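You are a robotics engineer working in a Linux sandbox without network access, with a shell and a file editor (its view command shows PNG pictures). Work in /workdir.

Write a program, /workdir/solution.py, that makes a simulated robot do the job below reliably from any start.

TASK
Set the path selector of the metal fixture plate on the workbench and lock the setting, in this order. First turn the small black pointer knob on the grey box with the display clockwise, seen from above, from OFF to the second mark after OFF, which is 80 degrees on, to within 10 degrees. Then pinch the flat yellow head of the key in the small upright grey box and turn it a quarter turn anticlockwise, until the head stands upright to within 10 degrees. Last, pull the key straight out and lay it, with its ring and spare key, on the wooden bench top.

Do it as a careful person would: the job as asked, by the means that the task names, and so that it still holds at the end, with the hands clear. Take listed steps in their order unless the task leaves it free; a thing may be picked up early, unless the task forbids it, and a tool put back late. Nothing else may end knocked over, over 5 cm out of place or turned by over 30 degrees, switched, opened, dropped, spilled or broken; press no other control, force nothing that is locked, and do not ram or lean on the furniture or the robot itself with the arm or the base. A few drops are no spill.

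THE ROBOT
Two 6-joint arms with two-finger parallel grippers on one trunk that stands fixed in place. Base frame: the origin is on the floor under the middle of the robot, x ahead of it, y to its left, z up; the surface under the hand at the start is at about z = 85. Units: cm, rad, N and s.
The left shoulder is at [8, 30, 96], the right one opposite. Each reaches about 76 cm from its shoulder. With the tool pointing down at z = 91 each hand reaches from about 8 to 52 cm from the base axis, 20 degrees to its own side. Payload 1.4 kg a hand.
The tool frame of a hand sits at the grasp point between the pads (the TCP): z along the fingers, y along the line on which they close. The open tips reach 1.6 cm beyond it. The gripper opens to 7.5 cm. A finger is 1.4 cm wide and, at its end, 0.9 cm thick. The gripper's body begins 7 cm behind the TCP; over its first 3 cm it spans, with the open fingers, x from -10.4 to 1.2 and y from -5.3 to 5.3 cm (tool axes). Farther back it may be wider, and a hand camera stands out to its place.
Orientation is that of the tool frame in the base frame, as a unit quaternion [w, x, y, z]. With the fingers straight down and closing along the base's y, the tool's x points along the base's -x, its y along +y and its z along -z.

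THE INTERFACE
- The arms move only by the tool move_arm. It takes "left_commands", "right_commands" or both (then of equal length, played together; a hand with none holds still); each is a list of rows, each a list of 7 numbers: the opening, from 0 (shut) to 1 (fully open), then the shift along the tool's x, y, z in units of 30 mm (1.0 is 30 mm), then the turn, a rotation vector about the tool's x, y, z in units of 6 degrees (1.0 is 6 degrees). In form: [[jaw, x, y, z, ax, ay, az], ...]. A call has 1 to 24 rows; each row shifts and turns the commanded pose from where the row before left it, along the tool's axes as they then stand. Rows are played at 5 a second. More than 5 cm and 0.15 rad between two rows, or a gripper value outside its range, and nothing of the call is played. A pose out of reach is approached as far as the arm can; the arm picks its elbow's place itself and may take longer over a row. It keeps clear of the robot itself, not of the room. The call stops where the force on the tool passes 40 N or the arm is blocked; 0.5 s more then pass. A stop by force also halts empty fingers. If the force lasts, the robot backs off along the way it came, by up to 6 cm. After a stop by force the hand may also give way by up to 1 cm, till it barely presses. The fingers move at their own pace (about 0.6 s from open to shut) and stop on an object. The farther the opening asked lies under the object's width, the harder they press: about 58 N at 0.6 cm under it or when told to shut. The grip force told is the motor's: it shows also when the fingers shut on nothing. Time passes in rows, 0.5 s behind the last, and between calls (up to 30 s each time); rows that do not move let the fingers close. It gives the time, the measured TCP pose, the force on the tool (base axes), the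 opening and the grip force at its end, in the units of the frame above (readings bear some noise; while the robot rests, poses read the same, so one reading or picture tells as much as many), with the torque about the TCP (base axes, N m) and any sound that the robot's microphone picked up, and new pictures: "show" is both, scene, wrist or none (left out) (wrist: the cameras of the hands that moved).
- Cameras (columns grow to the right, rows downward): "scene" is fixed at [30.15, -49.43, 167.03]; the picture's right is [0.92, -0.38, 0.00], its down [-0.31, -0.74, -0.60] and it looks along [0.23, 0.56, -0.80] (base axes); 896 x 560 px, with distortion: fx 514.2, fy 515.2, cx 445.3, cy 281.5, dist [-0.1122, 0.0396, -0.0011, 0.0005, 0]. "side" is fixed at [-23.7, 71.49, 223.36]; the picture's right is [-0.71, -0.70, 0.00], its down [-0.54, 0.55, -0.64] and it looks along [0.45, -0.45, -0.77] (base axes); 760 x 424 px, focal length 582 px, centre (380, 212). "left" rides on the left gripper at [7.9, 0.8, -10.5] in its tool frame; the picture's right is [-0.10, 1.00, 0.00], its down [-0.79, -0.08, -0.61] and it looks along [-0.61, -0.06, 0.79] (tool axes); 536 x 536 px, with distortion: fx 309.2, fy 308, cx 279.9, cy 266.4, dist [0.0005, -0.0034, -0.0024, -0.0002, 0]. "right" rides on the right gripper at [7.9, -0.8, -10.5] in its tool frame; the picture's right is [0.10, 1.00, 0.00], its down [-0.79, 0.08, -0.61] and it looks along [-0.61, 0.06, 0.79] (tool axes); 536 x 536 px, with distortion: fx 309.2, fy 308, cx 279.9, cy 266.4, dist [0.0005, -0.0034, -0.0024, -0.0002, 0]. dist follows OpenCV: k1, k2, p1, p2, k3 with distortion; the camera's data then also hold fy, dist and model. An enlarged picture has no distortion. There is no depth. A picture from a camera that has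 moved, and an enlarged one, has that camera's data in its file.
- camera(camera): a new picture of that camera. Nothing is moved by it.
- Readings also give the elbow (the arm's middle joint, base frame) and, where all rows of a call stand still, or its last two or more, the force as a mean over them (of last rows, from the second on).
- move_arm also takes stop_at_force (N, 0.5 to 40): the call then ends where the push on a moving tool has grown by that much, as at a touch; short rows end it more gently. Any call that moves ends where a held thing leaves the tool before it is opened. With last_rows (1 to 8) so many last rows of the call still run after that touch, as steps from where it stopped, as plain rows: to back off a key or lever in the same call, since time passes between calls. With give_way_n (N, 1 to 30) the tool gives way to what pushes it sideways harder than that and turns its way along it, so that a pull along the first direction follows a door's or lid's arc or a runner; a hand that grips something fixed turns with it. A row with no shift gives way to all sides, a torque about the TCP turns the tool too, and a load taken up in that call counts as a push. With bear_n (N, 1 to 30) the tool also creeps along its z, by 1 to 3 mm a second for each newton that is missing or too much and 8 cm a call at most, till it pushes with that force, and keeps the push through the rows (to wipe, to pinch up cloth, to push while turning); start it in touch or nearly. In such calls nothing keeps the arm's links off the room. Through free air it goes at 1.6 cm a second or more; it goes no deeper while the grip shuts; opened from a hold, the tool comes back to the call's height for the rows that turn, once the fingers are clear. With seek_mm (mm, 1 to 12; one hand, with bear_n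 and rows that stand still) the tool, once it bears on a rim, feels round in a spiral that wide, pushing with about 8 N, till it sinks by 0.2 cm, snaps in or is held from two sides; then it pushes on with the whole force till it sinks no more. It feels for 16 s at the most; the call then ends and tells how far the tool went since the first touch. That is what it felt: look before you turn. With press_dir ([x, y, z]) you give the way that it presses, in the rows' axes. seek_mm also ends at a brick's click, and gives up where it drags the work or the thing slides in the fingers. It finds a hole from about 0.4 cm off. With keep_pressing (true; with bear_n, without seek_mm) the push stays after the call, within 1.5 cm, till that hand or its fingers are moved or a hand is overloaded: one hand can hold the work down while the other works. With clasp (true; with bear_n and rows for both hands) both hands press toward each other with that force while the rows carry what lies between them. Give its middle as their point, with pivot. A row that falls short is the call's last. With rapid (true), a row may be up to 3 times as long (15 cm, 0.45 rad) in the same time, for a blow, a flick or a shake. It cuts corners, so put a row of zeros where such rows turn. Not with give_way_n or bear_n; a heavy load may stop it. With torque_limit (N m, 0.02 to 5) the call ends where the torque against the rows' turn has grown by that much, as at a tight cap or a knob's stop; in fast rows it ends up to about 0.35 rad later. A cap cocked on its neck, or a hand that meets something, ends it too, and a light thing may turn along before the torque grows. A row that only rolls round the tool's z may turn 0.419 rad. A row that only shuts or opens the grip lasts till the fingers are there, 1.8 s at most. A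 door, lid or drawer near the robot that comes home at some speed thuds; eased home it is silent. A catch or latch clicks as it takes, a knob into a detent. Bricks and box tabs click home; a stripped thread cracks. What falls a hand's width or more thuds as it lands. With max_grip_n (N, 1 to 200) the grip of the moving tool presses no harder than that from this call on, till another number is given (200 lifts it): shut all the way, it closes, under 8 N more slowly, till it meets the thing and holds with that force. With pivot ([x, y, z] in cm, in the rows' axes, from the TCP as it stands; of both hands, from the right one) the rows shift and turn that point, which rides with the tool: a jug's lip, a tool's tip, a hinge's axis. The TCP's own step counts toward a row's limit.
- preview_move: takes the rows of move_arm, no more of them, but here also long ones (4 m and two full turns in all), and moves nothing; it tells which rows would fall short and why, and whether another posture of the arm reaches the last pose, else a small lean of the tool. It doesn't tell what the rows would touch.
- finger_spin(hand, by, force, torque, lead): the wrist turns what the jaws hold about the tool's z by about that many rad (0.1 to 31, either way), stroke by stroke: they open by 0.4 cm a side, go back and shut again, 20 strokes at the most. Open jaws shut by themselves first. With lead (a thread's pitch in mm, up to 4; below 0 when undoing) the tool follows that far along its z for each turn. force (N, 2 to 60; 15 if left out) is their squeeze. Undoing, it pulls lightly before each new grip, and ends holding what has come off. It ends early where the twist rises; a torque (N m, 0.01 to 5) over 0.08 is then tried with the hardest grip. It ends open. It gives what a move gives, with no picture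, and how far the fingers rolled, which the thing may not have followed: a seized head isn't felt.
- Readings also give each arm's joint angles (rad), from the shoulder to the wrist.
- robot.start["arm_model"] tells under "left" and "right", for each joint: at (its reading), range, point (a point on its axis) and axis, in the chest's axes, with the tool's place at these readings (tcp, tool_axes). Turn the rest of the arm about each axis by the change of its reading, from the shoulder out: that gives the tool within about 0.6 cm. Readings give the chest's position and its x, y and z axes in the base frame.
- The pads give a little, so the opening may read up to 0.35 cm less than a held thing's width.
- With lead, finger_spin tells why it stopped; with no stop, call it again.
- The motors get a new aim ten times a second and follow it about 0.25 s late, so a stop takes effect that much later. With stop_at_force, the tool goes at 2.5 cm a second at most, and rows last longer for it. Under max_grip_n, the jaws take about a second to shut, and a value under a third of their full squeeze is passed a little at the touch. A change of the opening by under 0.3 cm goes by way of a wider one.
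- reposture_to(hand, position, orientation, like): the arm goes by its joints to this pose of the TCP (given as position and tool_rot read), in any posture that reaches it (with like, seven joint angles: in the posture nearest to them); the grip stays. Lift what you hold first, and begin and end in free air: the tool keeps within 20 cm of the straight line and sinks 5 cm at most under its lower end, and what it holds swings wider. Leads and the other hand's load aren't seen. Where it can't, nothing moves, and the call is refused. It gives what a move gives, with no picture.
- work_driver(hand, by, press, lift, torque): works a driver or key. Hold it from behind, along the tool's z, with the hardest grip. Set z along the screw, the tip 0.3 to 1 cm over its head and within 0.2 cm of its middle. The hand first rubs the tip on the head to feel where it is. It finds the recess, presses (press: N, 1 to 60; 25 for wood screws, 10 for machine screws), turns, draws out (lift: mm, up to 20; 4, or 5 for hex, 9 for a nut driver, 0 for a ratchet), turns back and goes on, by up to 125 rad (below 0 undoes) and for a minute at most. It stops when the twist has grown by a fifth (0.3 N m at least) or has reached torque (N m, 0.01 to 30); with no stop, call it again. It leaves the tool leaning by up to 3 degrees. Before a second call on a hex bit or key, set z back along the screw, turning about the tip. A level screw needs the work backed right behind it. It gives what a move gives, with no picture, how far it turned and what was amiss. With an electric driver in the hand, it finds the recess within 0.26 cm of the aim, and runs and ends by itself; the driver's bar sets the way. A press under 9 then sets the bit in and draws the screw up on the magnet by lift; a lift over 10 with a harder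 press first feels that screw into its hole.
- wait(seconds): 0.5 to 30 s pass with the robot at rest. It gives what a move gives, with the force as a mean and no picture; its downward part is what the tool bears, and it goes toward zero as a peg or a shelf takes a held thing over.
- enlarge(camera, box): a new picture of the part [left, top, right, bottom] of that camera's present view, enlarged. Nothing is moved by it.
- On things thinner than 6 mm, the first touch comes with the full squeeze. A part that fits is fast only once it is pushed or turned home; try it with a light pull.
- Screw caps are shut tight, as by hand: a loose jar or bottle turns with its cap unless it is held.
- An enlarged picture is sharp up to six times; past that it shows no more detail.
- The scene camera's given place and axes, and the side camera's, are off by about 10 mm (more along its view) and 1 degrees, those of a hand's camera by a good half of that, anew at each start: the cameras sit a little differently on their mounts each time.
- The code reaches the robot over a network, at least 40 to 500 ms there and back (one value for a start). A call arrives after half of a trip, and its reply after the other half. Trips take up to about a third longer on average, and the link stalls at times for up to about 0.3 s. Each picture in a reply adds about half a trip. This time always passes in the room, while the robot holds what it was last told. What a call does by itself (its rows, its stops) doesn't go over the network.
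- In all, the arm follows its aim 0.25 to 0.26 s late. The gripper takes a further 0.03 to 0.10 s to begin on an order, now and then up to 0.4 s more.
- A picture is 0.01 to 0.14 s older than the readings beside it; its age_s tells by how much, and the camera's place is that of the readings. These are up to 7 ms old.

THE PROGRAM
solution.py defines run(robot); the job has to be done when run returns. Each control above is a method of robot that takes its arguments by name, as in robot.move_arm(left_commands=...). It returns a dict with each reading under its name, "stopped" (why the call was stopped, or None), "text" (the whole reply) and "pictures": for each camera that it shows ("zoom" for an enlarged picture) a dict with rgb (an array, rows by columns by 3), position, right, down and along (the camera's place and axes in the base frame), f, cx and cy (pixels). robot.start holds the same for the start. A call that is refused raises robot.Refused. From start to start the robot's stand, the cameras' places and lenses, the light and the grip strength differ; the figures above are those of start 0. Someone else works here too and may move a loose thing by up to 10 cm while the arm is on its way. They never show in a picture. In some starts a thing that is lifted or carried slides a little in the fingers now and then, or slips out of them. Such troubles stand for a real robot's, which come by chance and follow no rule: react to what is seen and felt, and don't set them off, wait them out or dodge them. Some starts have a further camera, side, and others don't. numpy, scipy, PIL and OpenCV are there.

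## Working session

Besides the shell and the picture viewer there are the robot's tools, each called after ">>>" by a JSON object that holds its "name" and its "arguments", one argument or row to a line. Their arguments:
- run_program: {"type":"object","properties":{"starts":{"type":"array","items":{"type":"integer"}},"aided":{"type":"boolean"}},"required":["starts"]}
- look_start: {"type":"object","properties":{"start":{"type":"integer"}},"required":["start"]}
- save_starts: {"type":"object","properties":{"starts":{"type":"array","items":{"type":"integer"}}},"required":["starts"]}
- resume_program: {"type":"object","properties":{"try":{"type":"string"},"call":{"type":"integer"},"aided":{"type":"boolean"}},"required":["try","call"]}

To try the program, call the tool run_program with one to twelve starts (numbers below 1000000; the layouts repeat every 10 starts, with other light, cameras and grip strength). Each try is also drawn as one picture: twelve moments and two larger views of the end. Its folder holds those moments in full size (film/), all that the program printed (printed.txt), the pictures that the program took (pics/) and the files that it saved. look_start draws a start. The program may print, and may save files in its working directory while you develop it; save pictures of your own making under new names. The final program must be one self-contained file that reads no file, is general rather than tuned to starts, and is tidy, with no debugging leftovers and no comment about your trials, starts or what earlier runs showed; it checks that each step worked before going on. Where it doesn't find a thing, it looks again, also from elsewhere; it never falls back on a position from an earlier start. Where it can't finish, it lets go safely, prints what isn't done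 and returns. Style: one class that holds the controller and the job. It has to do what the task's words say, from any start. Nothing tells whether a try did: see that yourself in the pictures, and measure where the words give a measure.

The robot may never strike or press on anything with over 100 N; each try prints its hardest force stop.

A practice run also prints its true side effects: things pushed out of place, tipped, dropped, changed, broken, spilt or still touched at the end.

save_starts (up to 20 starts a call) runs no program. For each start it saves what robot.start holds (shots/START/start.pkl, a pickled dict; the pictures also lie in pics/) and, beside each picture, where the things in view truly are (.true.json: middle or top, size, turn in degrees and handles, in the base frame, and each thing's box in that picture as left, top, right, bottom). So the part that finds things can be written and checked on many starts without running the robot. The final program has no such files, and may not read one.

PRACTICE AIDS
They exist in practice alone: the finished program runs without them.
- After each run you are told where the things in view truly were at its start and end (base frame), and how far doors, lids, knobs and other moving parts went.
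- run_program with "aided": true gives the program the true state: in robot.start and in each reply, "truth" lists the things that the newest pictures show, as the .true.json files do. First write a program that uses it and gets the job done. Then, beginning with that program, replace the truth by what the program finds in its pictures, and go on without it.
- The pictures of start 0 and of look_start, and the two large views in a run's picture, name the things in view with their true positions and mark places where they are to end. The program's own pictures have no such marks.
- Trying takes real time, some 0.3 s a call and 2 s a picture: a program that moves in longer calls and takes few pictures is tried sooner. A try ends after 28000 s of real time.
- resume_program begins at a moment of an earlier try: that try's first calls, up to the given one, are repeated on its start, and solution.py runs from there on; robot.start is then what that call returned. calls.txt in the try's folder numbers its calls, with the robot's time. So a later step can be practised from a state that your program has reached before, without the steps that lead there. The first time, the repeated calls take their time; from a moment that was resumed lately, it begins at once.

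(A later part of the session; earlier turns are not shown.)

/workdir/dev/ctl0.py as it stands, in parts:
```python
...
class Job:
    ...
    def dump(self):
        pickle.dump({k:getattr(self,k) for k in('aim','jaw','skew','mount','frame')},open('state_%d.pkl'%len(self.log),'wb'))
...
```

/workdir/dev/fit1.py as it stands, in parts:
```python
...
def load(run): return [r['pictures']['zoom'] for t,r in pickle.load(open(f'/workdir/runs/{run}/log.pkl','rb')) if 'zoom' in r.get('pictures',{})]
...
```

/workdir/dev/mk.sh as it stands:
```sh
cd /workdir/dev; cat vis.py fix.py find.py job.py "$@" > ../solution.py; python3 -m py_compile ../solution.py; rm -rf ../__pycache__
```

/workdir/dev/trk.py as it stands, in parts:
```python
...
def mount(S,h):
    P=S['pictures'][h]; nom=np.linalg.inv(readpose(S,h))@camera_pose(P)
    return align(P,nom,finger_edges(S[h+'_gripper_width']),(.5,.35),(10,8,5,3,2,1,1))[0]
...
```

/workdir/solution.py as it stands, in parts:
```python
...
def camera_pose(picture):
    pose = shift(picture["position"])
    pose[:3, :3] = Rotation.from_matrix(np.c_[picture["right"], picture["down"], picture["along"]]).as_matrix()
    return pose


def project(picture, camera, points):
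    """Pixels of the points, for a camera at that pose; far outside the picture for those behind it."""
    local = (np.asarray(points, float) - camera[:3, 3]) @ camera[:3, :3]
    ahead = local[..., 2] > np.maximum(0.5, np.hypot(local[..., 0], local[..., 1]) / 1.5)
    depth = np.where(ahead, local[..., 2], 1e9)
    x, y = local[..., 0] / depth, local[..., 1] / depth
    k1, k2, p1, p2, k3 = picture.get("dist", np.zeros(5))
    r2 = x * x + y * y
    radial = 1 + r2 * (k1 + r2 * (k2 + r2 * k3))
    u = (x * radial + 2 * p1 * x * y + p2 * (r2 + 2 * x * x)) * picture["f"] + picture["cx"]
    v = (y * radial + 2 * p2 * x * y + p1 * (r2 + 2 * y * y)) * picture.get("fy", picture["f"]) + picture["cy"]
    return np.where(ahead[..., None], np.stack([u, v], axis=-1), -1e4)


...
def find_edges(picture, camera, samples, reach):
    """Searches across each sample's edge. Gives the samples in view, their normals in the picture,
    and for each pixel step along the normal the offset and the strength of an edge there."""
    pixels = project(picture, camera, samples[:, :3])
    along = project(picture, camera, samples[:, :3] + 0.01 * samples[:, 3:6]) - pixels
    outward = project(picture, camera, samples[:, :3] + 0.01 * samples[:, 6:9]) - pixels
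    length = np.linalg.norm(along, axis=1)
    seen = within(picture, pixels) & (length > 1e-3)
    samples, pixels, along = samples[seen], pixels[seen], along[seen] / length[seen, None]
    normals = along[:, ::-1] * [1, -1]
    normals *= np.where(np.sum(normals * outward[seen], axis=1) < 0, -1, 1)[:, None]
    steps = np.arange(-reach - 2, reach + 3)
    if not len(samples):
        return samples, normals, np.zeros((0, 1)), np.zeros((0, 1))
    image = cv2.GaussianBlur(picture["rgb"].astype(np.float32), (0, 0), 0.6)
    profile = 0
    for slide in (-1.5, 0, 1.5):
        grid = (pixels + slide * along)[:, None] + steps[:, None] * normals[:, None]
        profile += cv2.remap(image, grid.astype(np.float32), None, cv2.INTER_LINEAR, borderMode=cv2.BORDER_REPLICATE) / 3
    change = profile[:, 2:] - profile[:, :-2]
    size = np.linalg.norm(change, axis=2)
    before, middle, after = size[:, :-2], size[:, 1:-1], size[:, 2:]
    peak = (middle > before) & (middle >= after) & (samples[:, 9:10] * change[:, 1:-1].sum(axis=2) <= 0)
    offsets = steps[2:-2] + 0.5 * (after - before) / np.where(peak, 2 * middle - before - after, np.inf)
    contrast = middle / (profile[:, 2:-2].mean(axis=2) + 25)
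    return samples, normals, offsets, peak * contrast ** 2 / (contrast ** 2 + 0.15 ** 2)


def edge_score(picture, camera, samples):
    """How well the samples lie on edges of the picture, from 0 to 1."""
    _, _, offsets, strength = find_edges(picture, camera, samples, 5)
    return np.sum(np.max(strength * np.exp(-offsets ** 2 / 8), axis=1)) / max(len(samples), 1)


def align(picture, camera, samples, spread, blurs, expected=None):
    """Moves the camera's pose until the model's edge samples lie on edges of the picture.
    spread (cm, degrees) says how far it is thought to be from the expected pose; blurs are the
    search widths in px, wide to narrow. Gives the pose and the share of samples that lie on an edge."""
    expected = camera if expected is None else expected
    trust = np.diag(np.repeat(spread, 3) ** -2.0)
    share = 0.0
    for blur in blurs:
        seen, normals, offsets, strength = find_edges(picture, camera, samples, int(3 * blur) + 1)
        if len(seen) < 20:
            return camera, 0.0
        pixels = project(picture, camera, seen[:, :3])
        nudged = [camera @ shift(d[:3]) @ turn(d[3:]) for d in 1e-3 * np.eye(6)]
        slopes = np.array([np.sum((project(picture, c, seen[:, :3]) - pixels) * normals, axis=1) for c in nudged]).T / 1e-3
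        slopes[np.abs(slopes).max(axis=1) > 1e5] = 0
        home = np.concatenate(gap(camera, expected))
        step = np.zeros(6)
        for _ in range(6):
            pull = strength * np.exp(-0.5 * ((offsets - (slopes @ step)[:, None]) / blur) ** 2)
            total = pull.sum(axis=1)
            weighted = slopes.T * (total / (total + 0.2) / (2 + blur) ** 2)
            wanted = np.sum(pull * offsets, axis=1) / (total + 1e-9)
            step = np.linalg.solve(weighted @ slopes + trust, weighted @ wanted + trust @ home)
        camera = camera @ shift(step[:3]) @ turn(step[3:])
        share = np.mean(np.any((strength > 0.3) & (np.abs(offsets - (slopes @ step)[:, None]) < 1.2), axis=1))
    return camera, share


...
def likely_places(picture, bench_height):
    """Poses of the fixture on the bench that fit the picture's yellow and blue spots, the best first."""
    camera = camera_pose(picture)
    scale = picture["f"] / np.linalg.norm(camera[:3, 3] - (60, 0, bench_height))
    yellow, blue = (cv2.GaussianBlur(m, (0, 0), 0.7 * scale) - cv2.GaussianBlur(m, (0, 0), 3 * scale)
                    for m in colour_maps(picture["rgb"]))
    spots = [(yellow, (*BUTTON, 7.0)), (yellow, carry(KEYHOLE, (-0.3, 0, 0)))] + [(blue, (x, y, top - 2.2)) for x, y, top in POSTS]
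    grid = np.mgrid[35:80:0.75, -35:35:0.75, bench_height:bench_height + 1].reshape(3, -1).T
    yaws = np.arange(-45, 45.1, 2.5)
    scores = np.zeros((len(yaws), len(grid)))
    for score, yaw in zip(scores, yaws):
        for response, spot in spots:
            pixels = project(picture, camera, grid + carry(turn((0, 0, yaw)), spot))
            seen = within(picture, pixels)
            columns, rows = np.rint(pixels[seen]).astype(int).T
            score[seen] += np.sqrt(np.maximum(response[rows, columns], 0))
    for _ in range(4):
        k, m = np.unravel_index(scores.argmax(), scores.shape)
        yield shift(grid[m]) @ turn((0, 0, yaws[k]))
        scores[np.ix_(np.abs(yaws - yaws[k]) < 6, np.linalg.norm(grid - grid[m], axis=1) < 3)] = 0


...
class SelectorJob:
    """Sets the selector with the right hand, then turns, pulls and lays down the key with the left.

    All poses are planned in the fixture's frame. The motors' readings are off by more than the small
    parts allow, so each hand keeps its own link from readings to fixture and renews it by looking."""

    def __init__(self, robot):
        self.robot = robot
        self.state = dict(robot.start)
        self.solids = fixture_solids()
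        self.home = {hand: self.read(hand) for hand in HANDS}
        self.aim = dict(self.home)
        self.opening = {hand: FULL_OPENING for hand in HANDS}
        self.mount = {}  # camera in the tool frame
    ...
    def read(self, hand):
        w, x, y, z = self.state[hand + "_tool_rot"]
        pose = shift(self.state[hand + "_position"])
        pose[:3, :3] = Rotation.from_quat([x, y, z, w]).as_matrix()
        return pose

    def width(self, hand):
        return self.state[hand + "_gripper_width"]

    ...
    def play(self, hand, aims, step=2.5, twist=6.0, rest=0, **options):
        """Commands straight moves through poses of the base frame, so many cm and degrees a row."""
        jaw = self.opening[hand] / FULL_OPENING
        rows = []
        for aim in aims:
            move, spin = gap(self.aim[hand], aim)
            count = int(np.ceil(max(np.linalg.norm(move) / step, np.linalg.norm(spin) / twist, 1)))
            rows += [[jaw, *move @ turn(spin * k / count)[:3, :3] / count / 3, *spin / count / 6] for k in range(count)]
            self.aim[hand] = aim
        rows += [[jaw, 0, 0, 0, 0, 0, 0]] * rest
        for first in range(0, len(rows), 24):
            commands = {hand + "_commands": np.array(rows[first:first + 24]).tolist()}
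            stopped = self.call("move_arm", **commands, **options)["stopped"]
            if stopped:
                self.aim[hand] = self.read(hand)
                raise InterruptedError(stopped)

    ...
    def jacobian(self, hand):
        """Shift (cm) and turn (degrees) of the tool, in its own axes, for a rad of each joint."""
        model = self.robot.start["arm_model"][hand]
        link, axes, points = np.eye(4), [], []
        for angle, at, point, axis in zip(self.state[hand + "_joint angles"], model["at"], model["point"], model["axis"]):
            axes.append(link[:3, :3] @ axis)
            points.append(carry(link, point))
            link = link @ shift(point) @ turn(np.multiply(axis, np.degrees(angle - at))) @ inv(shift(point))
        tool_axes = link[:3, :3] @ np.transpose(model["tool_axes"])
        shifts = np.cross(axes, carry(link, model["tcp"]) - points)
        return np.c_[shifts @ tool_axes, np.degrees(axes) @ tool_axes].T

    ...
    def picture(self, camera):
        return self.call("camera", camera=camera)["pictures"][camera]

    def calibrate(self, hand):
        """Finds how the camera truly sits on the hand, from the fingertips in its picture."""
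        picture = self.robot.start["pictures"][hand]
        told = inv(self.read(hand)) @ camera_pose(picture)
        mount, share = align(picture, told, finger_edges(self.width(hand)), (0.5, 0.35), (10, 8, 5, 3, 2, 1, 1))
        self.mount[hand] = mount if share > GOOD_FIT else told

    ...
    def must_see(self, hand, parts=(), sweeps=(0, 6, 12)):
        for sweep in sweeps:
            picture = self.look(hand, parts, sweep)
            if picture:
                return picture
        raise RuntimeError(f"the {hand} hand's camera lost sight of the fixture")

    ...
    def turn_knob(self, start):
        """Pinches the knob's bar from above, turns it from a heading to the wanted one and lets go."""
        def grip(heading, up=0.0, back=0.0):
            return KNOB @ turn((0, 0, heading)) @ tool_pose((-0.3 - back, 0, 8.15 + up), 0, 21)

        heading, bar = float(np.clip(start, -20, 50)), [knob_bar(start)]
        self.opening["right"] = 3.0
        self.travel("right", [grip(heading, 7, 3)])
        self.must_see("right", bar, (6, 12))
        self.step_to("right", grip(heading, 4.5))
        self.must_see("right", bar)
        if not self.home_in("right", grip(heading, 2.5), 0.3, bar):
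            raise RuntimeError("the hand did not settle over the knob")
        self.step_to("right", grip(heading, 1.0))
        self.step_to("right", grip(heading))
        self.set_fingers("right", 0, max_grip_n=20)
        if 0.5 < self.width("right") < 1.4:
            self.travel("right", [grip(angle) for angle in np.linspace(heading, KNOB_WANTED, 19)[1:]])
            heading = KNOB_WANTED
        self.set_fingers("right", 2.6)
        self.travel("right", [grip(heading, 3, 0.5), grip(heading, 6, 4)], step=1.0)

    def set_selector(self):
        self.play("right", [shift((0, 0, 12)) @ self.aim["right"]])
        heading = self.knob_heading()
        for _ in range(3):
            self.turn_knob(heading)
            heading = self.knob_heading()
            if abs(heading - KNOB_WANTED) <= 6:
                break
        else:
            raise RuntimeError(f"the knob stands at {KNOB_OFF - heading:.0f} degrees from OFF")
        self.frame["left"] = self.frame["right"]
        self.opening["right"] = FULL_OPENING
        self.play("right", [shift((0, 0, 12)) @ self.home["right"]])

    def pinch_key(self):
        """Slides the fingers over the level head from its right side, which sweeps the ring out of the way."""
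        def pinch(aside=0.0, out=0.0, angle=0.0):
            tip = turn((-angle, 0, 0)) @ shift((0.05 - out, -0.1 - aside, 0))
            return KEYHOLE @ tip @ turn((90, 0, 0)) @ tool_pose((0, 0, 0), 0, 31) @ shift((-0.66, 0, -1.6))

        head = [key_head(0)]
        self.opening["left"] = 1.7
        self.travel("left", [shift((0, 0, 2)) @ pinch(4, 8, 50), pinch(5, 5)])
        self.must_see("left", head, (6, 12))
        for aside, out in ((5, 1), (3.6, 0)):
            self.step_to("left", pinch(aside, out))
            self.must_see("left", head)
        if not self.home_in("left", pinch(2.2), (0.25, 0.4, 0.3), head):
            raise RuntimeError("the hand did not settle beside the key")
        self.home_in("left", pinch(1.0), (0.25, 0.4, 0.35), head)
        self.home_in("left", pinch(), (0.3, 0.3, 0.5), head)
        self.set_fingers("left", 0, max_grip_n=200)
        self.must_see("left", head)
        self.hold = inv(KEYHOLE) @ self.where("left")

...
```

>>> {"name": "run_program", "arguments": {
  "starts": [3,7],
  "aided": true
}}

```text
start 3: the program ran to its end; ended at 213 s after 93 calls; force stops 0; side effects: none; picture: runs/010_start3/film.png
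truly, at the start (base frame, cm): path selector middle [70.5, -8.5, 91.9], turned to 0.0 degrees (shut 0.0, open 120.0); fixture key switch middle [65.1, 11.0, 94.1], turned to 90.0 degrees (shut 0.0, open 90.0); plain spare fixture key middle [62.1, 11.1, 90.9], turned to 0.0 degrees (shut 0.0, open 80.0); fixture key ring middle [62.1, 11.0, 93.0], turned to 88.7 degrees (shut 0.0, open 360.0); fixture key middle [63.7, 11.0, 94.1], turned -3.0 degrees; left bench drawer middle [56.3, 11.7, 70.3], slid to 0.0 (shut 0.0, open 40.0); pointer stand middle [70.0, 35.0, 88.0], turned -90.0 degrees; teach pointer middle [70.0, 34.7, 92.6], turned -90.0 degrees; touch pad one middle [69.5, 21.0, 92.1], slid to -0.0 (shut 0.0, open 0.5); parts pallet middle [72.5, -35.0, 86.5], turned -90.0 degrees; path clear button middle [69.0, -13.8, 91.6], slid to -0.0 (shut 0.0, open 0.4); right bench drawer middle [56.3, -57.8, 70.3], slid to 0.0 (shut 0.0, open 40.0); touch pad three middle [73.5, 11.0, 96.1], slid to -0.0 (shut 0.0, open 0.5); touch pad five middle [68.5, 1.0, 91.1], slid to -0.0 (shut 0.0, open 0.5)
truly, at the end (base frame, cm): path selector middle [70.5, -8.5, 91.9], turned to 0.0 degrees (shut 0.0, open 120.0); fixture key switch middle [65.1, 11.0, 94.1], turned to 90.0 degrees (shut 0.0, open 90.0); fixture key ring middle [62.1, 11.0, 93.0], turned to 88.7 degrees (shut 0.0, open 360.0); fixture key middle [63.7, 11.0, 94.1], turned -3.0 degrees; plain spare fixture key middle [62.1, 11.1, 90.9], turned to 0.0 degrees (shut 0.0, open 80.0); teach pointer middle [70.0, 34.7, 92.6], turned -90.0 degrees; touch pad one middle [69.5, 21.0, 92.1], slid to -0.0 (shut 0.0, open 0.5); path clear button middle [69.0, -13.8, 91.6], slid to -0.0 (shut 0.0, open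 0.4); pointer stand middle [70.0, 35.0, 88.0], turned -90.0 degrees; parts pallet middle [72.5, -35.0, 86.5], turned -90.0 degrees; touch pad three middle [73.5, 11.0, 96.1], slid to -0.0 (shut 0.0, open 0.5); left bench drawer middle [56.3, 11.7, 70.3], slid to 0.0 (shut 0.0, open 40.0); touch pad five middle [68.5, 1.0, 91.1], slid to -0.0 (shut 0.0, open 0.5); touch pad two middle [83.5, 20.0, 102.1], slid to -0.0 (shut 0.0, open 0.5); right bench drawer middle [56.3, -57.8, 70.3], slid to 0.0 (shut 0.0, open 40.0)
truly, parts that move: path selector turns from 0 (shut) to 120 (open) degrees: 0 at the start, 0 to 0 on the way, 0 at the end; fixture key switch turns from 0 (shut) to 90 (open) degrees: 90 at the start, 90 to 90 on the way, 90 at the end; plain spare fixture key turns from 0 (shut) to 80 (open) degrees: 0 at the start, 0 to 0 on the way, 0 at the end; fixture key ring turns from 0 (shut) to 360 (open) degrees: 88.7 at the start, 88.7 to 88.7 on the way, 88.7 at the end; left bench drawer slides from 0 (shut) to 400 (open) mm: 0 at the start, 0 to 0 on the way, 0 at the end; touch pad one slides from 0 (shut) to 5 (open) mm: -0 at the start, -0 to -0 on the way, -0 at the end; path clear button slides from 0 (shut) to 4 (open) mm: -0 at the start, -0 to -0 on the way, -0 at the end; right bench drawer slides from 0 (shut) to 400 (open) mm: 0 at the start, 0 to 0 on the way, 0 at the end
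right 1.0 rms [0.15 0.11 0.37] max [0.35 0.25 0.74]
   lead ['3+-2', '16+-7', '9+-17', '14+-9', '5+-3', '5+-1']
right 0.4 rms [0.15 0.09 0.42] max [0.28 0.17 0.92]
   lead ['3+-1', '17+-12', '5+-19', '5+-11', '6+-5', '4+-3']
right 0.15 rms [0.14 0.07 0.87] max [0.39 0.14 2.04]
   lead ['4+-2', '15+-17', '-5+-36', '5+-20', '5+-4', '5+-5']
left 1.0 rms [0.1  0.1  0.22] max [0.2  0.19 0.49]
   lead ['4+-1', '14+-6', '6+-5', '8+-7', '4+-3', '-1+-1']
left 0.4 rms [0.05 0.07 0.2 ] max [0.08 0.15 0.33]
   lead ['4+-1', '15+-5', '10+-3', '9+-7', '6+-3', '1+-3']
left 0.15 rms [0.09 0.09 0.21] max [0.17 0.17 0.31]
   lead ['5+-1', '15+-5', '8+-3', '6+-10', '7+-2', '1+-8']

start 7: the program ran to its end; ended at 211 s after 91 calls; force stops 0; side effects: none; picture: runs/010_start7/film.png
truly, at the start (base frame, cm): path selector middle [65.5, -13.5, 91.9], turned to 0.0 degrees (shut 0.0, open 120.0); fixture key switch middle [60.1, 6.0, 94.1], turned to 90.0 degrees (shut 0.0, open 90.0); pointer stand middle [65.0, 30.0, 88.0], turned -90.0 degrees; teach pointer middle [65.0, 29.7, 92.6], turned -90.0 degrees; path clear button middle [64.0, -18.8, 91.6], slid to -0.0 (shut 0.0, open 0.4); touch pad one middle [64.5, 16.0, 92.1], slid to -0.0 (shut 0.0, open 0.5); plain spare fixture key middle [57.1, 6.1, 90.9], turned to 0.0 degrees (shut 0.0, open 80.0); parts pallet middle [67.5, -40.0, 86.5], turned -90.0 degrees; fixture key middle [58.7, 6.0, 94.1], turned -3.0 degrees; left bench drawer middle [51.3, 6.7, 70.3], slid to 0.0 (shut 0.0, open 40.0); touch pad five middle [63.5, -4.0, 91.1], slid to -0.0 (shut 0.0, open 0.5); touch pad three middle [68.5, 6.0, 96.1], slid to -0.0 (shut 0.0, open 0.5); right bench drawer middle [51.3, -62.8, 70.3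], slid to 0.0 (shut 0.0, open 40.0); sponge middle [79.0, 40.0, 86.6]; dull sleeve middle [83.0, -32.0, 88.1], turned -90.0 degrees; touch pad two middle [78.5, 15.0, 102.1], slid to -0.0 (shut 0.0, open 0.5)
truly, at the end (base frame, cm): path selector middle [65.5, -13.5, 91.9], turned to 0.0 degrees (shut 0.0, open 120.0); fixture key switch middle [60.1, 6.0, 94.1], turned to 90.0 degrees (shut 0.0, open 90.0); teach pointer middle [65.0, 29.7, 92.6], turned -90.0 degrees; path clear button middle [64.0, -18.8, 91.6], slid to -0.0 (shut 0.0, open 0.4); touch pad one middle [64.5, 16.0, 92.1], slid to -0.0 (shut 0.0, open 0.5); fixture key ring middle [57.1, 6.0, 93.0], turned to 88.7 degrees (shut 0.0, open 360.0); pointer stand middle [65.0, 30.0, 88.0], turned -90.0 degrees; fixture key middle [58.7, 6.0, 94.1], turned -3.0 degrees; plain spare fixture key middle [57.1, 6.1, 90.9], turned to 0.0 degrees (shut 0.0, open 80.0); parts pallet middle [67.5, -40.0, 86.5], turned -90.0 degrees; touch pad five middle [63.5, -4.0, 91.1], slid to -0.0 (shut 0.0, open 0.5); touch pad three middle [68.5, 6.0, 96.1], slid to -0.0 (shut 0.0, open 0.5); left bench drawer middle [51.3, 6.7, 70.3], slid to 0.0 (shut 0.0, open 40.0); touch pad two middle [78.5, 15.0, 102.1], slid to -0.0 (shut 0.0, open 0.5); touch pad six middle [75.5, -6.0, 99.1], slid to -0.0 (shut 0.0, open 0.5); sponge middle [79.0, 40.0, 86.6]
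truly, parts that move: path selector turns from 0 (shut) to 120 (open) degrees: 0 at the start, 0 to 0 on the way, 0 at the end; fixture key switch turns from 0 (shut) to 90 (open) degrees: 90 at the start, 90 to 90 on the way, 90 at the end; path clear button slides from 0 (shut) to 4 (open) mm: -0 at the start, -0 to -0 on the way, -0 at the end; touch pad one slides from 0 (shut) to 5 (open) mm: -0 at the start, -0 to -0 on the way, -0 at the end; plain spare fixture key turns from 0 (shut) to 80 (open) degrees: 0 at the start, 0 to 0 on the way, 0 at the end; left bench drawer slides from 0 (shut) to 400 (open) mm: 0 at the start, 0 to 0 on the way, 0 at the end; touch pad five slides from 0 (shut) to 5 (open) mm: -0 at the start, -0 to -0 on the way, -0 at the end; touch pad three slides from 0 (shut) to 5 (open) mm: -0 at the start, -0 to -0 on the way, -0 at the end
right 1.0 rms [0.16 0.08 0.29] max [0.49 0.16 0.49]
   lead ['3+-1', '13+-2', '6+-5', '6+-5', '4+-4', '4+-2']
right 0.4 rms [0.15 0.08 0.38] max [0.33 0.15 0.69]
   lead ['4+-2', '15+-4', '6+-7', '7+-6', '5+-3', '7+-4']
right 0.15 rms [0.16 0.07 0.22] max [0.32 0.19 0.51]
   lead ['4+-2', '15+-4', '6+-9', '8+-9', '7+-5', '1+-2']
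left 1.0 rms [0.11 0.12 0.34] max [0.27 0.21 0.71]
   lead ['4+-2', '15+-4', '4+-8', '4+-27', '6+-5', '-7+-22']
left 0.4 rms [0.09 0.08 0.33] max [0.21 0.16 0.59]
   lead ['4+-2', '16+-7', '8+-6', '-2+-21', '4+-4', '0+-15']
left 0.15 rms [0.09 0.07 0.34] max [0.16 0.17 0.6 ]
   lead ['5+-2', '13+-11', '8+-5', '0+-26', '4+-4', '-1+-23']
```

```bash
cd /workdir/dev; cp job.py job_v1.py; cat > job.py <<'EOF'


class SelectorJob:
    """Sets the selector with the right hand, then turns, pulls and lays down the key with the left.

    Poses are planned in the fixture's frame. The motors' readings are off by more than the small
    parts allow, so each hand keeps its own link from readings to fixture and renews it by looking.
    A step that does not work raises RuntimeError."""

    def __init__(self, robot):
        self.robot = robot
        self.state = dict(robot.start)
        self.solids = fixture_solids()
        self.home = {hand: self.read(hand) for hand in HANDS}
        self.aim = dict(self.home)  # commanded pose, base frame
        self.opening = dict.fromkeys(HANDS, FULL_OPENING)
        self.mount = {}  # camera in the tool frame
        self.frame = {}  # fixture in the base frame, as that hand's readings have it
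        self.skew = dict.fromkeys(HANDS, np.eye(4))  # true tool against the read one
        self.hold = None  # left tool in the frame of the pinched key
        self.to_do = ["set the selector", "turn the key", "pull the key out", "lay the key on the bench"]

    # ---- Moving ----

    def call(self, control, **arguments):
        reply = getattr(self.robot, control)(**arguments)
        self.state.update(reply)
        return reply

    def read(self, hand):
        w, x, y, z = self.state[hand + "_tool_rot"]
        return pose_of(self.state[hand + "_position"], Rotation.from_quat([x, y, z, w]).as_matrix())

    def width(self, hand):
        return self.state[hand + "_gripper_width"]

    def where(self, hand):
        return inv(self.frame[hand]) @ self.read(hand) @ self.skew[hand]

    def as_read(self, hand, pose):
        return self.frame[hand] @ pose @ inv(self.skew[hand])

    def play(self, hand, aims, step=2.5, twist=6.0, rest=0, **options):
        """Commands straight moves through poses of the base frame, at most so many cm and degrees a row."""
        jaw = self.opening[hand] / FULL_OPENING
        rows = []
        for start, end in zip([self.aim[hand], *aims], aims):
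            move, spin = gap(start, end)
            count = int(np.ceil(max(norm(move) / step, norm(spin) / twist, 1)))
            rows += [[jaw, *move @ turn(spin * k / count)[:3, :3] / count / 3, *spin / count / 6] for k in range(count)]
        rows += [[jaw, 0, 0, 0, 0, 0, 0]] * rest
        for first in range(0, len(rows), 24):
            commands = {hand + "_commands": np.array(rows[first:first + 24]).tolist()}
            stopped = self.call("move_arm", **commands, **options)["stopped"]
            if stopped:
                self.aim[hand] = self.read(hand)
                raise RuntimeError(stopped)
        self.aim[hand] = [self.aim[hand], *aims][-1]

    def travel(self, hand, poses, **options):
        self.play(hand, [self.as_read(hand, pose) for pose in poses], **options)

    def step_to(self, hand, pose):
        """A short, exact move: each joint's aim leads its goal by what friction will hold it back."""
        model = self.robot.start["arm_model"][hand]
        joints = np.array(self.state[hand + "_joint angles"])
        chest = self.read(hand) @ inv(arm_pose(model, joints))
        goal, aim = (arm_joints(model, inv(chest) @ to, joints) for to in (self.as_read(hand, pose), self.aim[hand]))
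        need, lead = goal - joints, aim - joints
        lead += (np.abs(need) > 0.003) * (JOINT_LAG * np.sign(need) - np.clip(lead, -JOINT_LAG, JOINT_LAG))
        self.play(hand, [chest @ arm_pose(model, goal + lead)], step=0.7, twist=4.0)

    def home_in(self, hand, pose, tolerance, parts=(), tries=8):
        """Steps to a pose and corrects by eye; tells whether the hand came within the tolerance on each axis."""
        for _ in range(tries):
            self.step_to(hand, pose)
            self.must_see(hand, parts)
            if self.near(hand, pose, tolerance):
                return True
        return False

    def near(self, hand, pose, tolerance):
        return np.all(np.abs(self.where(hand) - pose)[:3, 3] < tolerance)

    def set_fingers(self, hand, opening, **options):
        self.opening[hand] = opening
        self.play(hand, [], rest=1, **options)
        self.play(hand, [], rest=3)

    def park(self, hand):
        self.opening[hand] = FULL_OPENING
        self.play(hand, [shift((0, 0, 12)) @ self.home[hand]])

    def let_go(self, hand):
        """Stops pressing, opens the fingers a little and draws the hand back and up."""
        with suppress(RuntimeError):
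            self.play(hand, [self.read(hand)])
        self.set_fingers(hand, max(self.opening[hand], 2.2))
        back = self.aim[hand] @ shift((0, 0, -5))
        self.play(hand, [back, shift((0, 0, 5)) @ back], step=1.0)

    # ---- Seeing ----

    def picture(self, camera):
        return self.call("camera", camera=camera)["pictures"][camera]

    def calibrate(self, hand):
        """Finds how the camera truly sits on the hand, from the fingertips in its picture."""
        picture = self.robot.start["pictures"][hand]
        told = inv(self.home[hand]) @ camera_pose(picture)
        for _ in range(3):
            fingers = finger_edges(self.width(hand))
            self.mount[hand], share = align(picture, told, fingers, (0.5, 0.35), (10, 8, 5, 3, 2, 1, 1))
            if share > 0.75:
                return
            self.play(hand, [shift((0, 0, 5)) @ self.aim[hand] @ turn((0, -8, 0))])
            picture = self.picture(hand)
        raise RuntimeError(f"the {hand} hand's camera does not show its fingertips")

    def fixture_in(self, picture):
        """The fixture's x, y and yaw in the base frame, or None if the picture does not show it."""
        for place in likely_places(picture):
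            camera = inv(place) @ camera_pose(picture)
            samples = outline(self.solids, camera[:3, 3], picture["f"])
            camera, share = align(picture, camera, samples, (2, 2), (4, 3, 2, 1, 1))
            if share > GOOD_FIT:
                position, spin = gap(inv(camera_pose(picture)), inv(camera))
                return position[0], position[1], spin[2]
        return None

    def find_fixture(self):
        """Finds the fixture to a few cm with the fixed cameras, else with an arm raised and its camera too."""
        fixed = [name for name in self.robot.start["pictures"] if name not in HANDS]
        found = [self.fixture_in(self.robot.start["pictures"][name]) for name in fixed]
        for hand, side in zip(HANDS, (1, -1)):
            if not any(found):
                self.park(hand)
                self.play(hand, [tool_pose((36, 24 * side, BENCH_HEIGHT + 18), -30 * side, 50)])
                found = [self.fixture_in(self.picture(name)) for name in (*fixed, hand)]
                self.park(hand)
        if not any(found):
            raise RuntimeError("no camera shows the fixture")
        x, y, yaw = np.mean([place for place in found if place], axis=0)
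        self.frame = dict.fromkeys(HANDS, shift((x, y, BENCH_HEIGHT)) @ turn((0, 0, yaw)))

    def camera(self, hand):
        return self.where(hand) @ self.mount[hand]

    def fit_view(self, hand, picture, parts, sweep):
        """Fits the fixture's edges to a hand's picture, from views up to sweep degrees off the expected one."""
        def samples_from(camera):
            gripper = gripper_solids(camera @ inv(self.mount[hand]), self.width(hand))
            return outline([*self.solids, *parts], camera[:3, 3], picture["f"], gripper)

        def best(starts, samples, searches):
            fits = (align(picture, start, samples, spread, blurs, expected) for start in starts for blurs in searches)
            return max(fits, key=lambda fit: fit[1])

        camera = expected = self.camera(hand)
        spread = (2, 4) if sweep else (0.4, 1.5)
        if sweep:
            starts = [expected @ turn((pan, tilt, 0)) for pan, tilt in product(range(-sweep, sweep + 1, 3), repeat=2)]
            camera, _ = best(starts, samples_from(expected)[::2], [(8, 5, 3, 2, 1)])
        return best([camera], samples_from(camera), [(6, 4, 3, 2, 1, 1), (3, 2, 1, 1)])

    def look(self, hand, parts=(), sweeps=(0, 6, 12)):
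        """Renews the hand's link to the fixture from a new picture. Gives the picture, or None if nothing fits."""
        for sweep in sweeps:
            picture = self.picture(hand)
            camera, share = self.fit_view(hand, picture, parts, sweep)
            if share > GOOD_FIT:
                tool, read = camera @ inv(self.mount[hand]), self.read(hand)
                self.frame[hand] = shift(read[:3, 3] - carry(self.frame[hand], tool[:3, 3])) @ self.frame[hand]
                self.skew[hand] = turn(gap(read, self.frame[hand] @ tool)[1])
                return picture
        return None

    def must_see(self, hand, parts=(), sweeps=(0, 6, 12)):
        if not self.look(hand, parts, sweeps):
            raise RuntimeError(f"the {hand} hand's camera lost sight of the fixture")

    def views(self, hand, poses):
        """Takes the open hand to one viewpoint after another and yields the pictures that show the fixture."""
        self.opening[hand] = FULL_OPENING
        for pose in poses:
            self.travel(hand, [pose])
            picture = self.look(hand, sweeps=(9, 15))
            if picture:
                yield picture

    def close_up(self, hand, picture, point, radius):
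        """An enlarged picture of so many cm round a point of the fixture, and the camera's pose for it."""
        camera = self.camera(hand)
        middle = project(picture, camera, point)
        half = radius * picture["f"] / norm(point - camera[:3, 3])
        if within(picture, middle):
            box = np.clip(np.r_[middle - half, middle + half], 0, np.tile(picture["rgb"].shape[1::-1], 2))
            picture = self.call("enlarge", camera=hand, box=box.astype(int).tolist())["pictures"]["zoom"]
        samples = outline(self.solids, camera[:3, 3], picture["f"])
        return picture, align(picture, camera, samples, (0.05, 0.3), (5, 3, 2))[0]

    def knob_heading(self):
        """Where the pointer points, measured with the right hand's camera."""
        headings = np.arange(-80.0, 81, 2)
        for picture in self.views("right", KNOB_VIEWS):
            zoom, camera = self.close_up("right", picture, carry(KNOB, (0, 0, 7)), 5.5)
            scores = [edge_score(zoom, camera, outline([knob_bar(h)], camera[:3, 3], zoom["f"])) for h in headings]
            if max(scores) > 0.4:
                return headings[np.argmax(scores)]
        raise RuntimeError("the knob cannot be made out")

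    def key_in_lock(self, picture):
        """How far the key is turned and drawn out, from the left hand's picture; None if the lock looks empty."""
        zoom, camera = self.close_up("left", picture, KEYHOLE[:3, 3], 4.5)
        yellow = colour_maps(zoom["rgb"])[0] > 0.5
        states = list(product(np.arange(-9.0, 106, 3), np.arange(0, 1.9, 0.3)))
        overlaps = [overlap(zoom, camera, key_head(*state), yellow) for state in states]
        return states[np.argmax(overlaps)] if max(overlaps) > 0.4 else None

    def find_key(self):
        """Gives the key's state in the lock or else the place of its loose head, and a free spot of wood."""
        points = np.moveaxis(np.mgrid[-26:3.5:0.2, -16:28:0.2, 0.3:3.6:0.3], 0, -1)
        votes = 0
        for picture in self.views("left", KEY_VIEWS):
            camera = self.camera("left")
            state = self.key_in_lock(picture)
            if state:
                return state, None, free_spot(picture, camera)
            yellow = cv2.GaussianBlur(colour_maps(picture["rgb"])[0], (0, 0), 3)
            votes = votes + sample(picture, camera, yellow, points)
            if votes.max() > 1.1:
                return None, points[votes > 0.9 * votes.max()].mean(axis=0), free_spot(picture, camera)
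        raise RuntimeError("the key is nowhere to be seen")

    # ---- The selector ----

    def turn_knob(self, start):
        """Pinches the knob's bar, turns it from a heading to the wanted one and lets go."""
        def grip(heading, up=0.0, back=0.0):
            return KNOB @ turn((0, 0, heading)) @ tool_pose((-0.3 - back, 0, 8.25 + up), 0, 21)

        # The arm reaches only these headings with ease; the closing fingers turn the bar the rest of the way.
        heading, bar = np.clip(start, -20, 50), [knob_bar(start)]
        self.opening["right"] = 3.2
        self.travel("right", [grip(heading, 7, 3)])
        self.must_see("right", bar, (6, 12))
        self.step_to("right", grip(heading, 4.5))
        self.must_see("right", bar)
        if not self.home_in("right", grip(heading, 2.5), (0.3, 0.3, 0.5), bar):
            raise RuntimeError("the hand did not settle over the knob")
        # Lower down, the box hides the view, so the readings guide the rest.
        self.step_to("right", grip(heading, 1.0))
        for _ in range(4):
            self.step_to("right", grip(heading))
            if self.near("right", grip(heading), 0.35):
                break
        self.set_fingers("right", 0, max_grip_n=20)
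        if not 0.5 < self.width("right") < 1.4:
            raise RuntimeError("the fingers did not close on the knob's bar")
        self.travel("right", [grip(angle) for angle in arc(heading, KNOB_WANTED)])
        self.set_fingers("right", 2.6)
        self.travel("right", [grip(KNOB_WANTED, 3, 1), grip(KNOB_WANTED, 6, 5)], step=1.0)

    def set_selector(self):
        self.park("right")
        heading = self.knob_heading()
        for tolerance in (6, 6, 8, 8):
            try:
                self.turn_knob(heading)
            except RuntimeError as trouble:
                print("Trouble at the knob:", trouble)
                self.let_go("right")
            heading = self.knob_heading()
            if abs(heading - KNOB_WANTED) <= tolerance:
                break
        else:
            raise RuntimeError(f"the knob stands {KNOB_OFF - heading:.0f} degrees from OFF")
        self.done("set the selector", f"{KNOB_OFF - heading:.0f} degrees from OFF")
        self.frame["left"] = self.frame["right"]
        self.park("right")

    # ---- The key ----

    def pinch_key(self, angle, out):
        """Slides the fingers over the head from its edge, which sweeps the ring aside, and shuts them."""
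        def pinch(aside=0.0, back=0.0):
            tip = key_frame(angle, out + back) @ shift((0.05, -0.1 - aside, 0))
            return tip @ turn((90, 0, 0)) @ tool_pose((0, 0, 0), 0, 31) @ inv(shift(FINGER_CORNER))

        head = [key_head(angle, out)]
        self.opening["left"] = 1.9
        halfway = shift((0, 0, 2)) @ KEYHOLE @ turn(((angle - 90) / 2, 0, 0)) @ inv(KEYHOLE) @ np.eye(4)
        halfway = shift((0, 0, 2)) @ KEYHOLE @ turn(((angle - 90) / 2, 0, 0)) @ inv(KEYHOLE) @ pinch(4, 8)
        self.travel("left", [halfway, pinch(5, 5)])
        self.must_see("left", head, (6, 12))
        for aside, back in ((5, 1), (3.6, 0)):
            self.step_to("left", pinch(aside, back))
            self.must_see("left", head)
        if not self.home_in("left", pinch(2.2), (0.25, 0.45, 0.45), head):
            raise RuntimeError("the hand did not settle beside the key")
        self.home_in("left", pinch(1.0), (0.25, 0.4, 0.4), head, tries=3)
        self.home_in("left", pinch(), (0.3, 0.35, 0.45), head, tries=3)
        self.set_fingers("left", 0, max_grip_n=200)
        self.must_see("left", head)
        if not (0.15 < self.width("left") < 0.5 and self.near("left", pinch(), 0.6)):
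            raise RuntimeError("the fingers did not close flat on the key's head")
        self.hold = inv(key_frame(angle, out)) @ self.where("left")

    def held_key(self):
        """How far the pinched key is turned and drawn out."""
        if self.width("left") < 0.1:
            raise RuntimeError("the key slipped out of the fingers")
        move, spin = gap(KEYHOLE, self.where("left") @ inv(self.hold))
        return -spin[0], -move[0]

    def twist_key(self, wanted, tolerance):
        """Turns the key about the lock's axis, making up by eye for the play in the wrist. Gives its angle."""
        (angle, out), lead = self.held_key(), 0.0
        for _ in range(3):
            with suppress(RuntimeError):
                self.travel("left", [key_frame(a, out) @ self.hold for a in arc(angle, wanted + lead)], torque_limit=0.8)
            self.must_see("left", [key_head(wanted, out)])
            angle, _ = self.held_key()
            if abs(wanted - angle) < tolerance:
                break
            lead = np.clip(lead + wanted - angle, -6, 6)
        return angle

    def turn_key(self):
        for stage in (20, 45, 70):
            if self.held_key()[0] < stage and self.twist_key(stage, 10) < stage - 10:
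                raise RuntimeError("the key does not turn")
        # The key has play in the lock: a little past upright brings the lock to its stop.
        self.twist_key(98, 2.5)
        angle = self.twist_key(91, 3)
        if abs(angle - 90) > 6:
            raise RuntimeError(f"the key stands at {angle:.0f} degrees")
        self.done("turn the key", f"{angle:.0f} degrees")

    def pull_key(self):
        """Pulls along the lock's axis, a little harder each time till the key comes, then draws it clear."""
        angle, start = self.held_key()
        for _ in range(4):
            self.step_to("left", key_frame(angle, start + 0.7) @ self.hold)
            self.look("left")
            if self.held_key()[1] > start + 0.5:
                break
        else:
            raise RuntimeError("the key does not come out with a light pull")
        for out in (2.8, 4.5):
            self.step_to("left", key_frame(angle, max(out, self.held_key()[1])) @ self.hold)
            self.look("left")
        if self.held_key()[1] < 2.5:
            raise RuntimeError("the key is still in the lock")
        self.done("pull the key out")

    def set_down(self, release):
        """Lowers the key on a slant, so that ring and spare key fold aside, and lets go at the release pose."""
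        self.travel("left", [shift((0, 5.7, 5.7)) @ release], step=1.0, twist=4.0)
        for aside, up in ((4.2, 3.8), (2.2, 2.2), (0.7, 0.9), (0, 0)):
            self.look("left")
            if self.width("left") < 0.05:
                raise RuntimeError("the key slipped out of the fingers")
            self.step_to("left", shift((0, aside, up)) @ release)
        self.look("left")
        if self.where("left")[2, 3] > release[2, 3] + 0.4:
            self.step_to("left", release)
        self.set_fingers("left", self.width("left") + 1.6)
        # Out over the head's upper edge: drawn straight back, a finger could tip the key over.
        self.step_to("left", self.where("left") @ shift((-2.6, 0, -1.5)))
        self.travel("left", [shift((-2, 0, 5)) @ self.where("left")])

    def pick_up_key(self, head, heading, spot):
        """Picks up a key that lies on or by the plate and sets it down on the free spot."""
        def tips(x, y, z):
            return tool_pose((x, y, z), heading, 50) @ inv(shift(FINGER_CORNER))

        floor = PLATE_TOP if head[0] > -0.5 and head[2] > PLATE_TOP else 0.0
        grasp = tips(head[0], head[1], floor + 0.4)
        self.opening["left"] = 4.5
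        self.travel("left", [shift((-6, 0, 6)) @ grasp])
        self.must_see("left", sweeps=(6, 12))
        if not self.home_in("left", shift((-1, 0, 2.8)) @ grasp, 0.45):
            raise RuntimeError("the hand did not settle over the key")
        self.home_in("left", grasp, 0.3, tries=2)
        self.set_fingers("left", 0, max_grip_n=30)
        if self.width("left") < 0.05:
            raise RuntimeError("the fingers closed beside the key")
        self.travel("left", [shift((-2, 0, 2)) @ grasp, shift((-5, 0, 6)) @ grasp], step=1.0)
        self.set_down(tips(*spot, 1.1))

    def remove_key(self):
        """Looks where the key is and goes on from there, until it is seen lying on the wood."""
        self.park("left")
        for heading in (-10, 10, -30, -10, 10, None):
            state, head, spot = self.find_key()
            if not state and head[0] < -5.5 and head[2] < 2.5:
                self.done("lay the key on the bench", f"{-head[0]:.0f} cm from the plate")
                return
            if heading is None:
                raise RuntimeError("the key did not get to the bench in five goes")
            try:
                if state:
                    self.pinch_key(*state)
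                    self.turn_key()
                    self.pull_key()
                    # Blade tilted down and head leaning over, so that the ring can swing out to one side.
                    self.set_down(shift((*spot, 1.8)) @ turn((0, 20, 0)) @ turn((-55, 0, 0)) @ shift((0.9, 0, 0)) @ self.hold)
                else:
                    self.pick_up_key(head, heading, spot)
            except RuntimeError as trouble:
                print("Trouble with the key:", trouble)
                self.let_go("left")

    # ---- The whole job ----

    def done(self, step, measure="ok"):
        print(f"{step}: {measure}")
        self.to_do = [other for other in self.to_do if other != step]

    def run(self):
        try:
            for hand in HANDS:
                self.calibrate(hand)
            self.find_fixture()
            self.set_selector()
            self.remove_key()
        except (RuntimeError, self.robot.Refused) as trouble:
            for hand in HANDS:
                with suppress(RuntimeError, self.robot.Refused):
                    self.let_go(hand)
            print(f"Gave up: {trouble}. Not done: {'; '.join(self.to_do)}.")


def run(robot):
    SelectorJob(robot).run()
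EOF
sed -i '/halfway = .*np.eye(4)$/d' job.py
cat > vis.py <<'EOF'
"""Sets the fixture's path selector, locks it with the key and lays the key on the bench.

Lengths are in cm and angles in degrees, but for joint angles (rad). Poses are 4 x 4 matrices."""
from contextlib import suppress
from itertools import product

import cv2
import numpy as np
from numpy.linalg import inv, norm
from scipy.optimize import least_squares
from scipy.spatial import ConvexHull
from scipy.spatial.transform import Rotation

HANDS = ("left", "right")
BENCH_HEIGHT = 85.0
FULL_OPENING = 7.5
FINGER_CORNER = (0.66, 0, 1.6)  # where a finger's straight edge meets its tip, in the tool frame
JOINT_LAG = np.array([4, 15, 0, 8, 7, 5, 3]) / 1000  # by which friction makes each joint trail its aim
GOOD_FIT = 0.55  # share of the model's edges that must be found in a picture
DARK, PLAIN, LIGHT = -1, 0, 1  # how a part looks against what lies round it


# ---- Poses ----

def pose_of(position, axes):
    pose = np.eye(4)
    pose[:3, :3], pose[:3, 3] = axes, position
    return pose


def shift(offset):
    return pose_of(offset, np.eye(3))


def turn(rotation_vector):
    return pose_of(0, Rotation.from_rotvec(rotation_vector, degrees=True).as_matrix())


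def carry(pose, points):
    return np.asarray(points, float) @ pose[:3, :3].T + pose[:3, 3]


def gap(start, end):
    """Shift and rotation vector from one pose to another, in the first one's axes."""
    step = inv(start) @ end
    return step[:3, 3], Rotation.from_matrix(step[:3, :3]).as_rotvec(degrees=True)


def arc(start, end):
    """Angles from just after start to end, at most 4 degrees apart."""
    return np.linspace(start, end, 2 + int(abs(end - start) / 4))[1:]


def tool_pose(position, heading, dip):
    """Tool at a place, fingers closing level, pointing along a heading and so many degrees below level."""
    return shift(position) @ turn((0, 0, heading)) @ turn((0, 90 + dip, 0))


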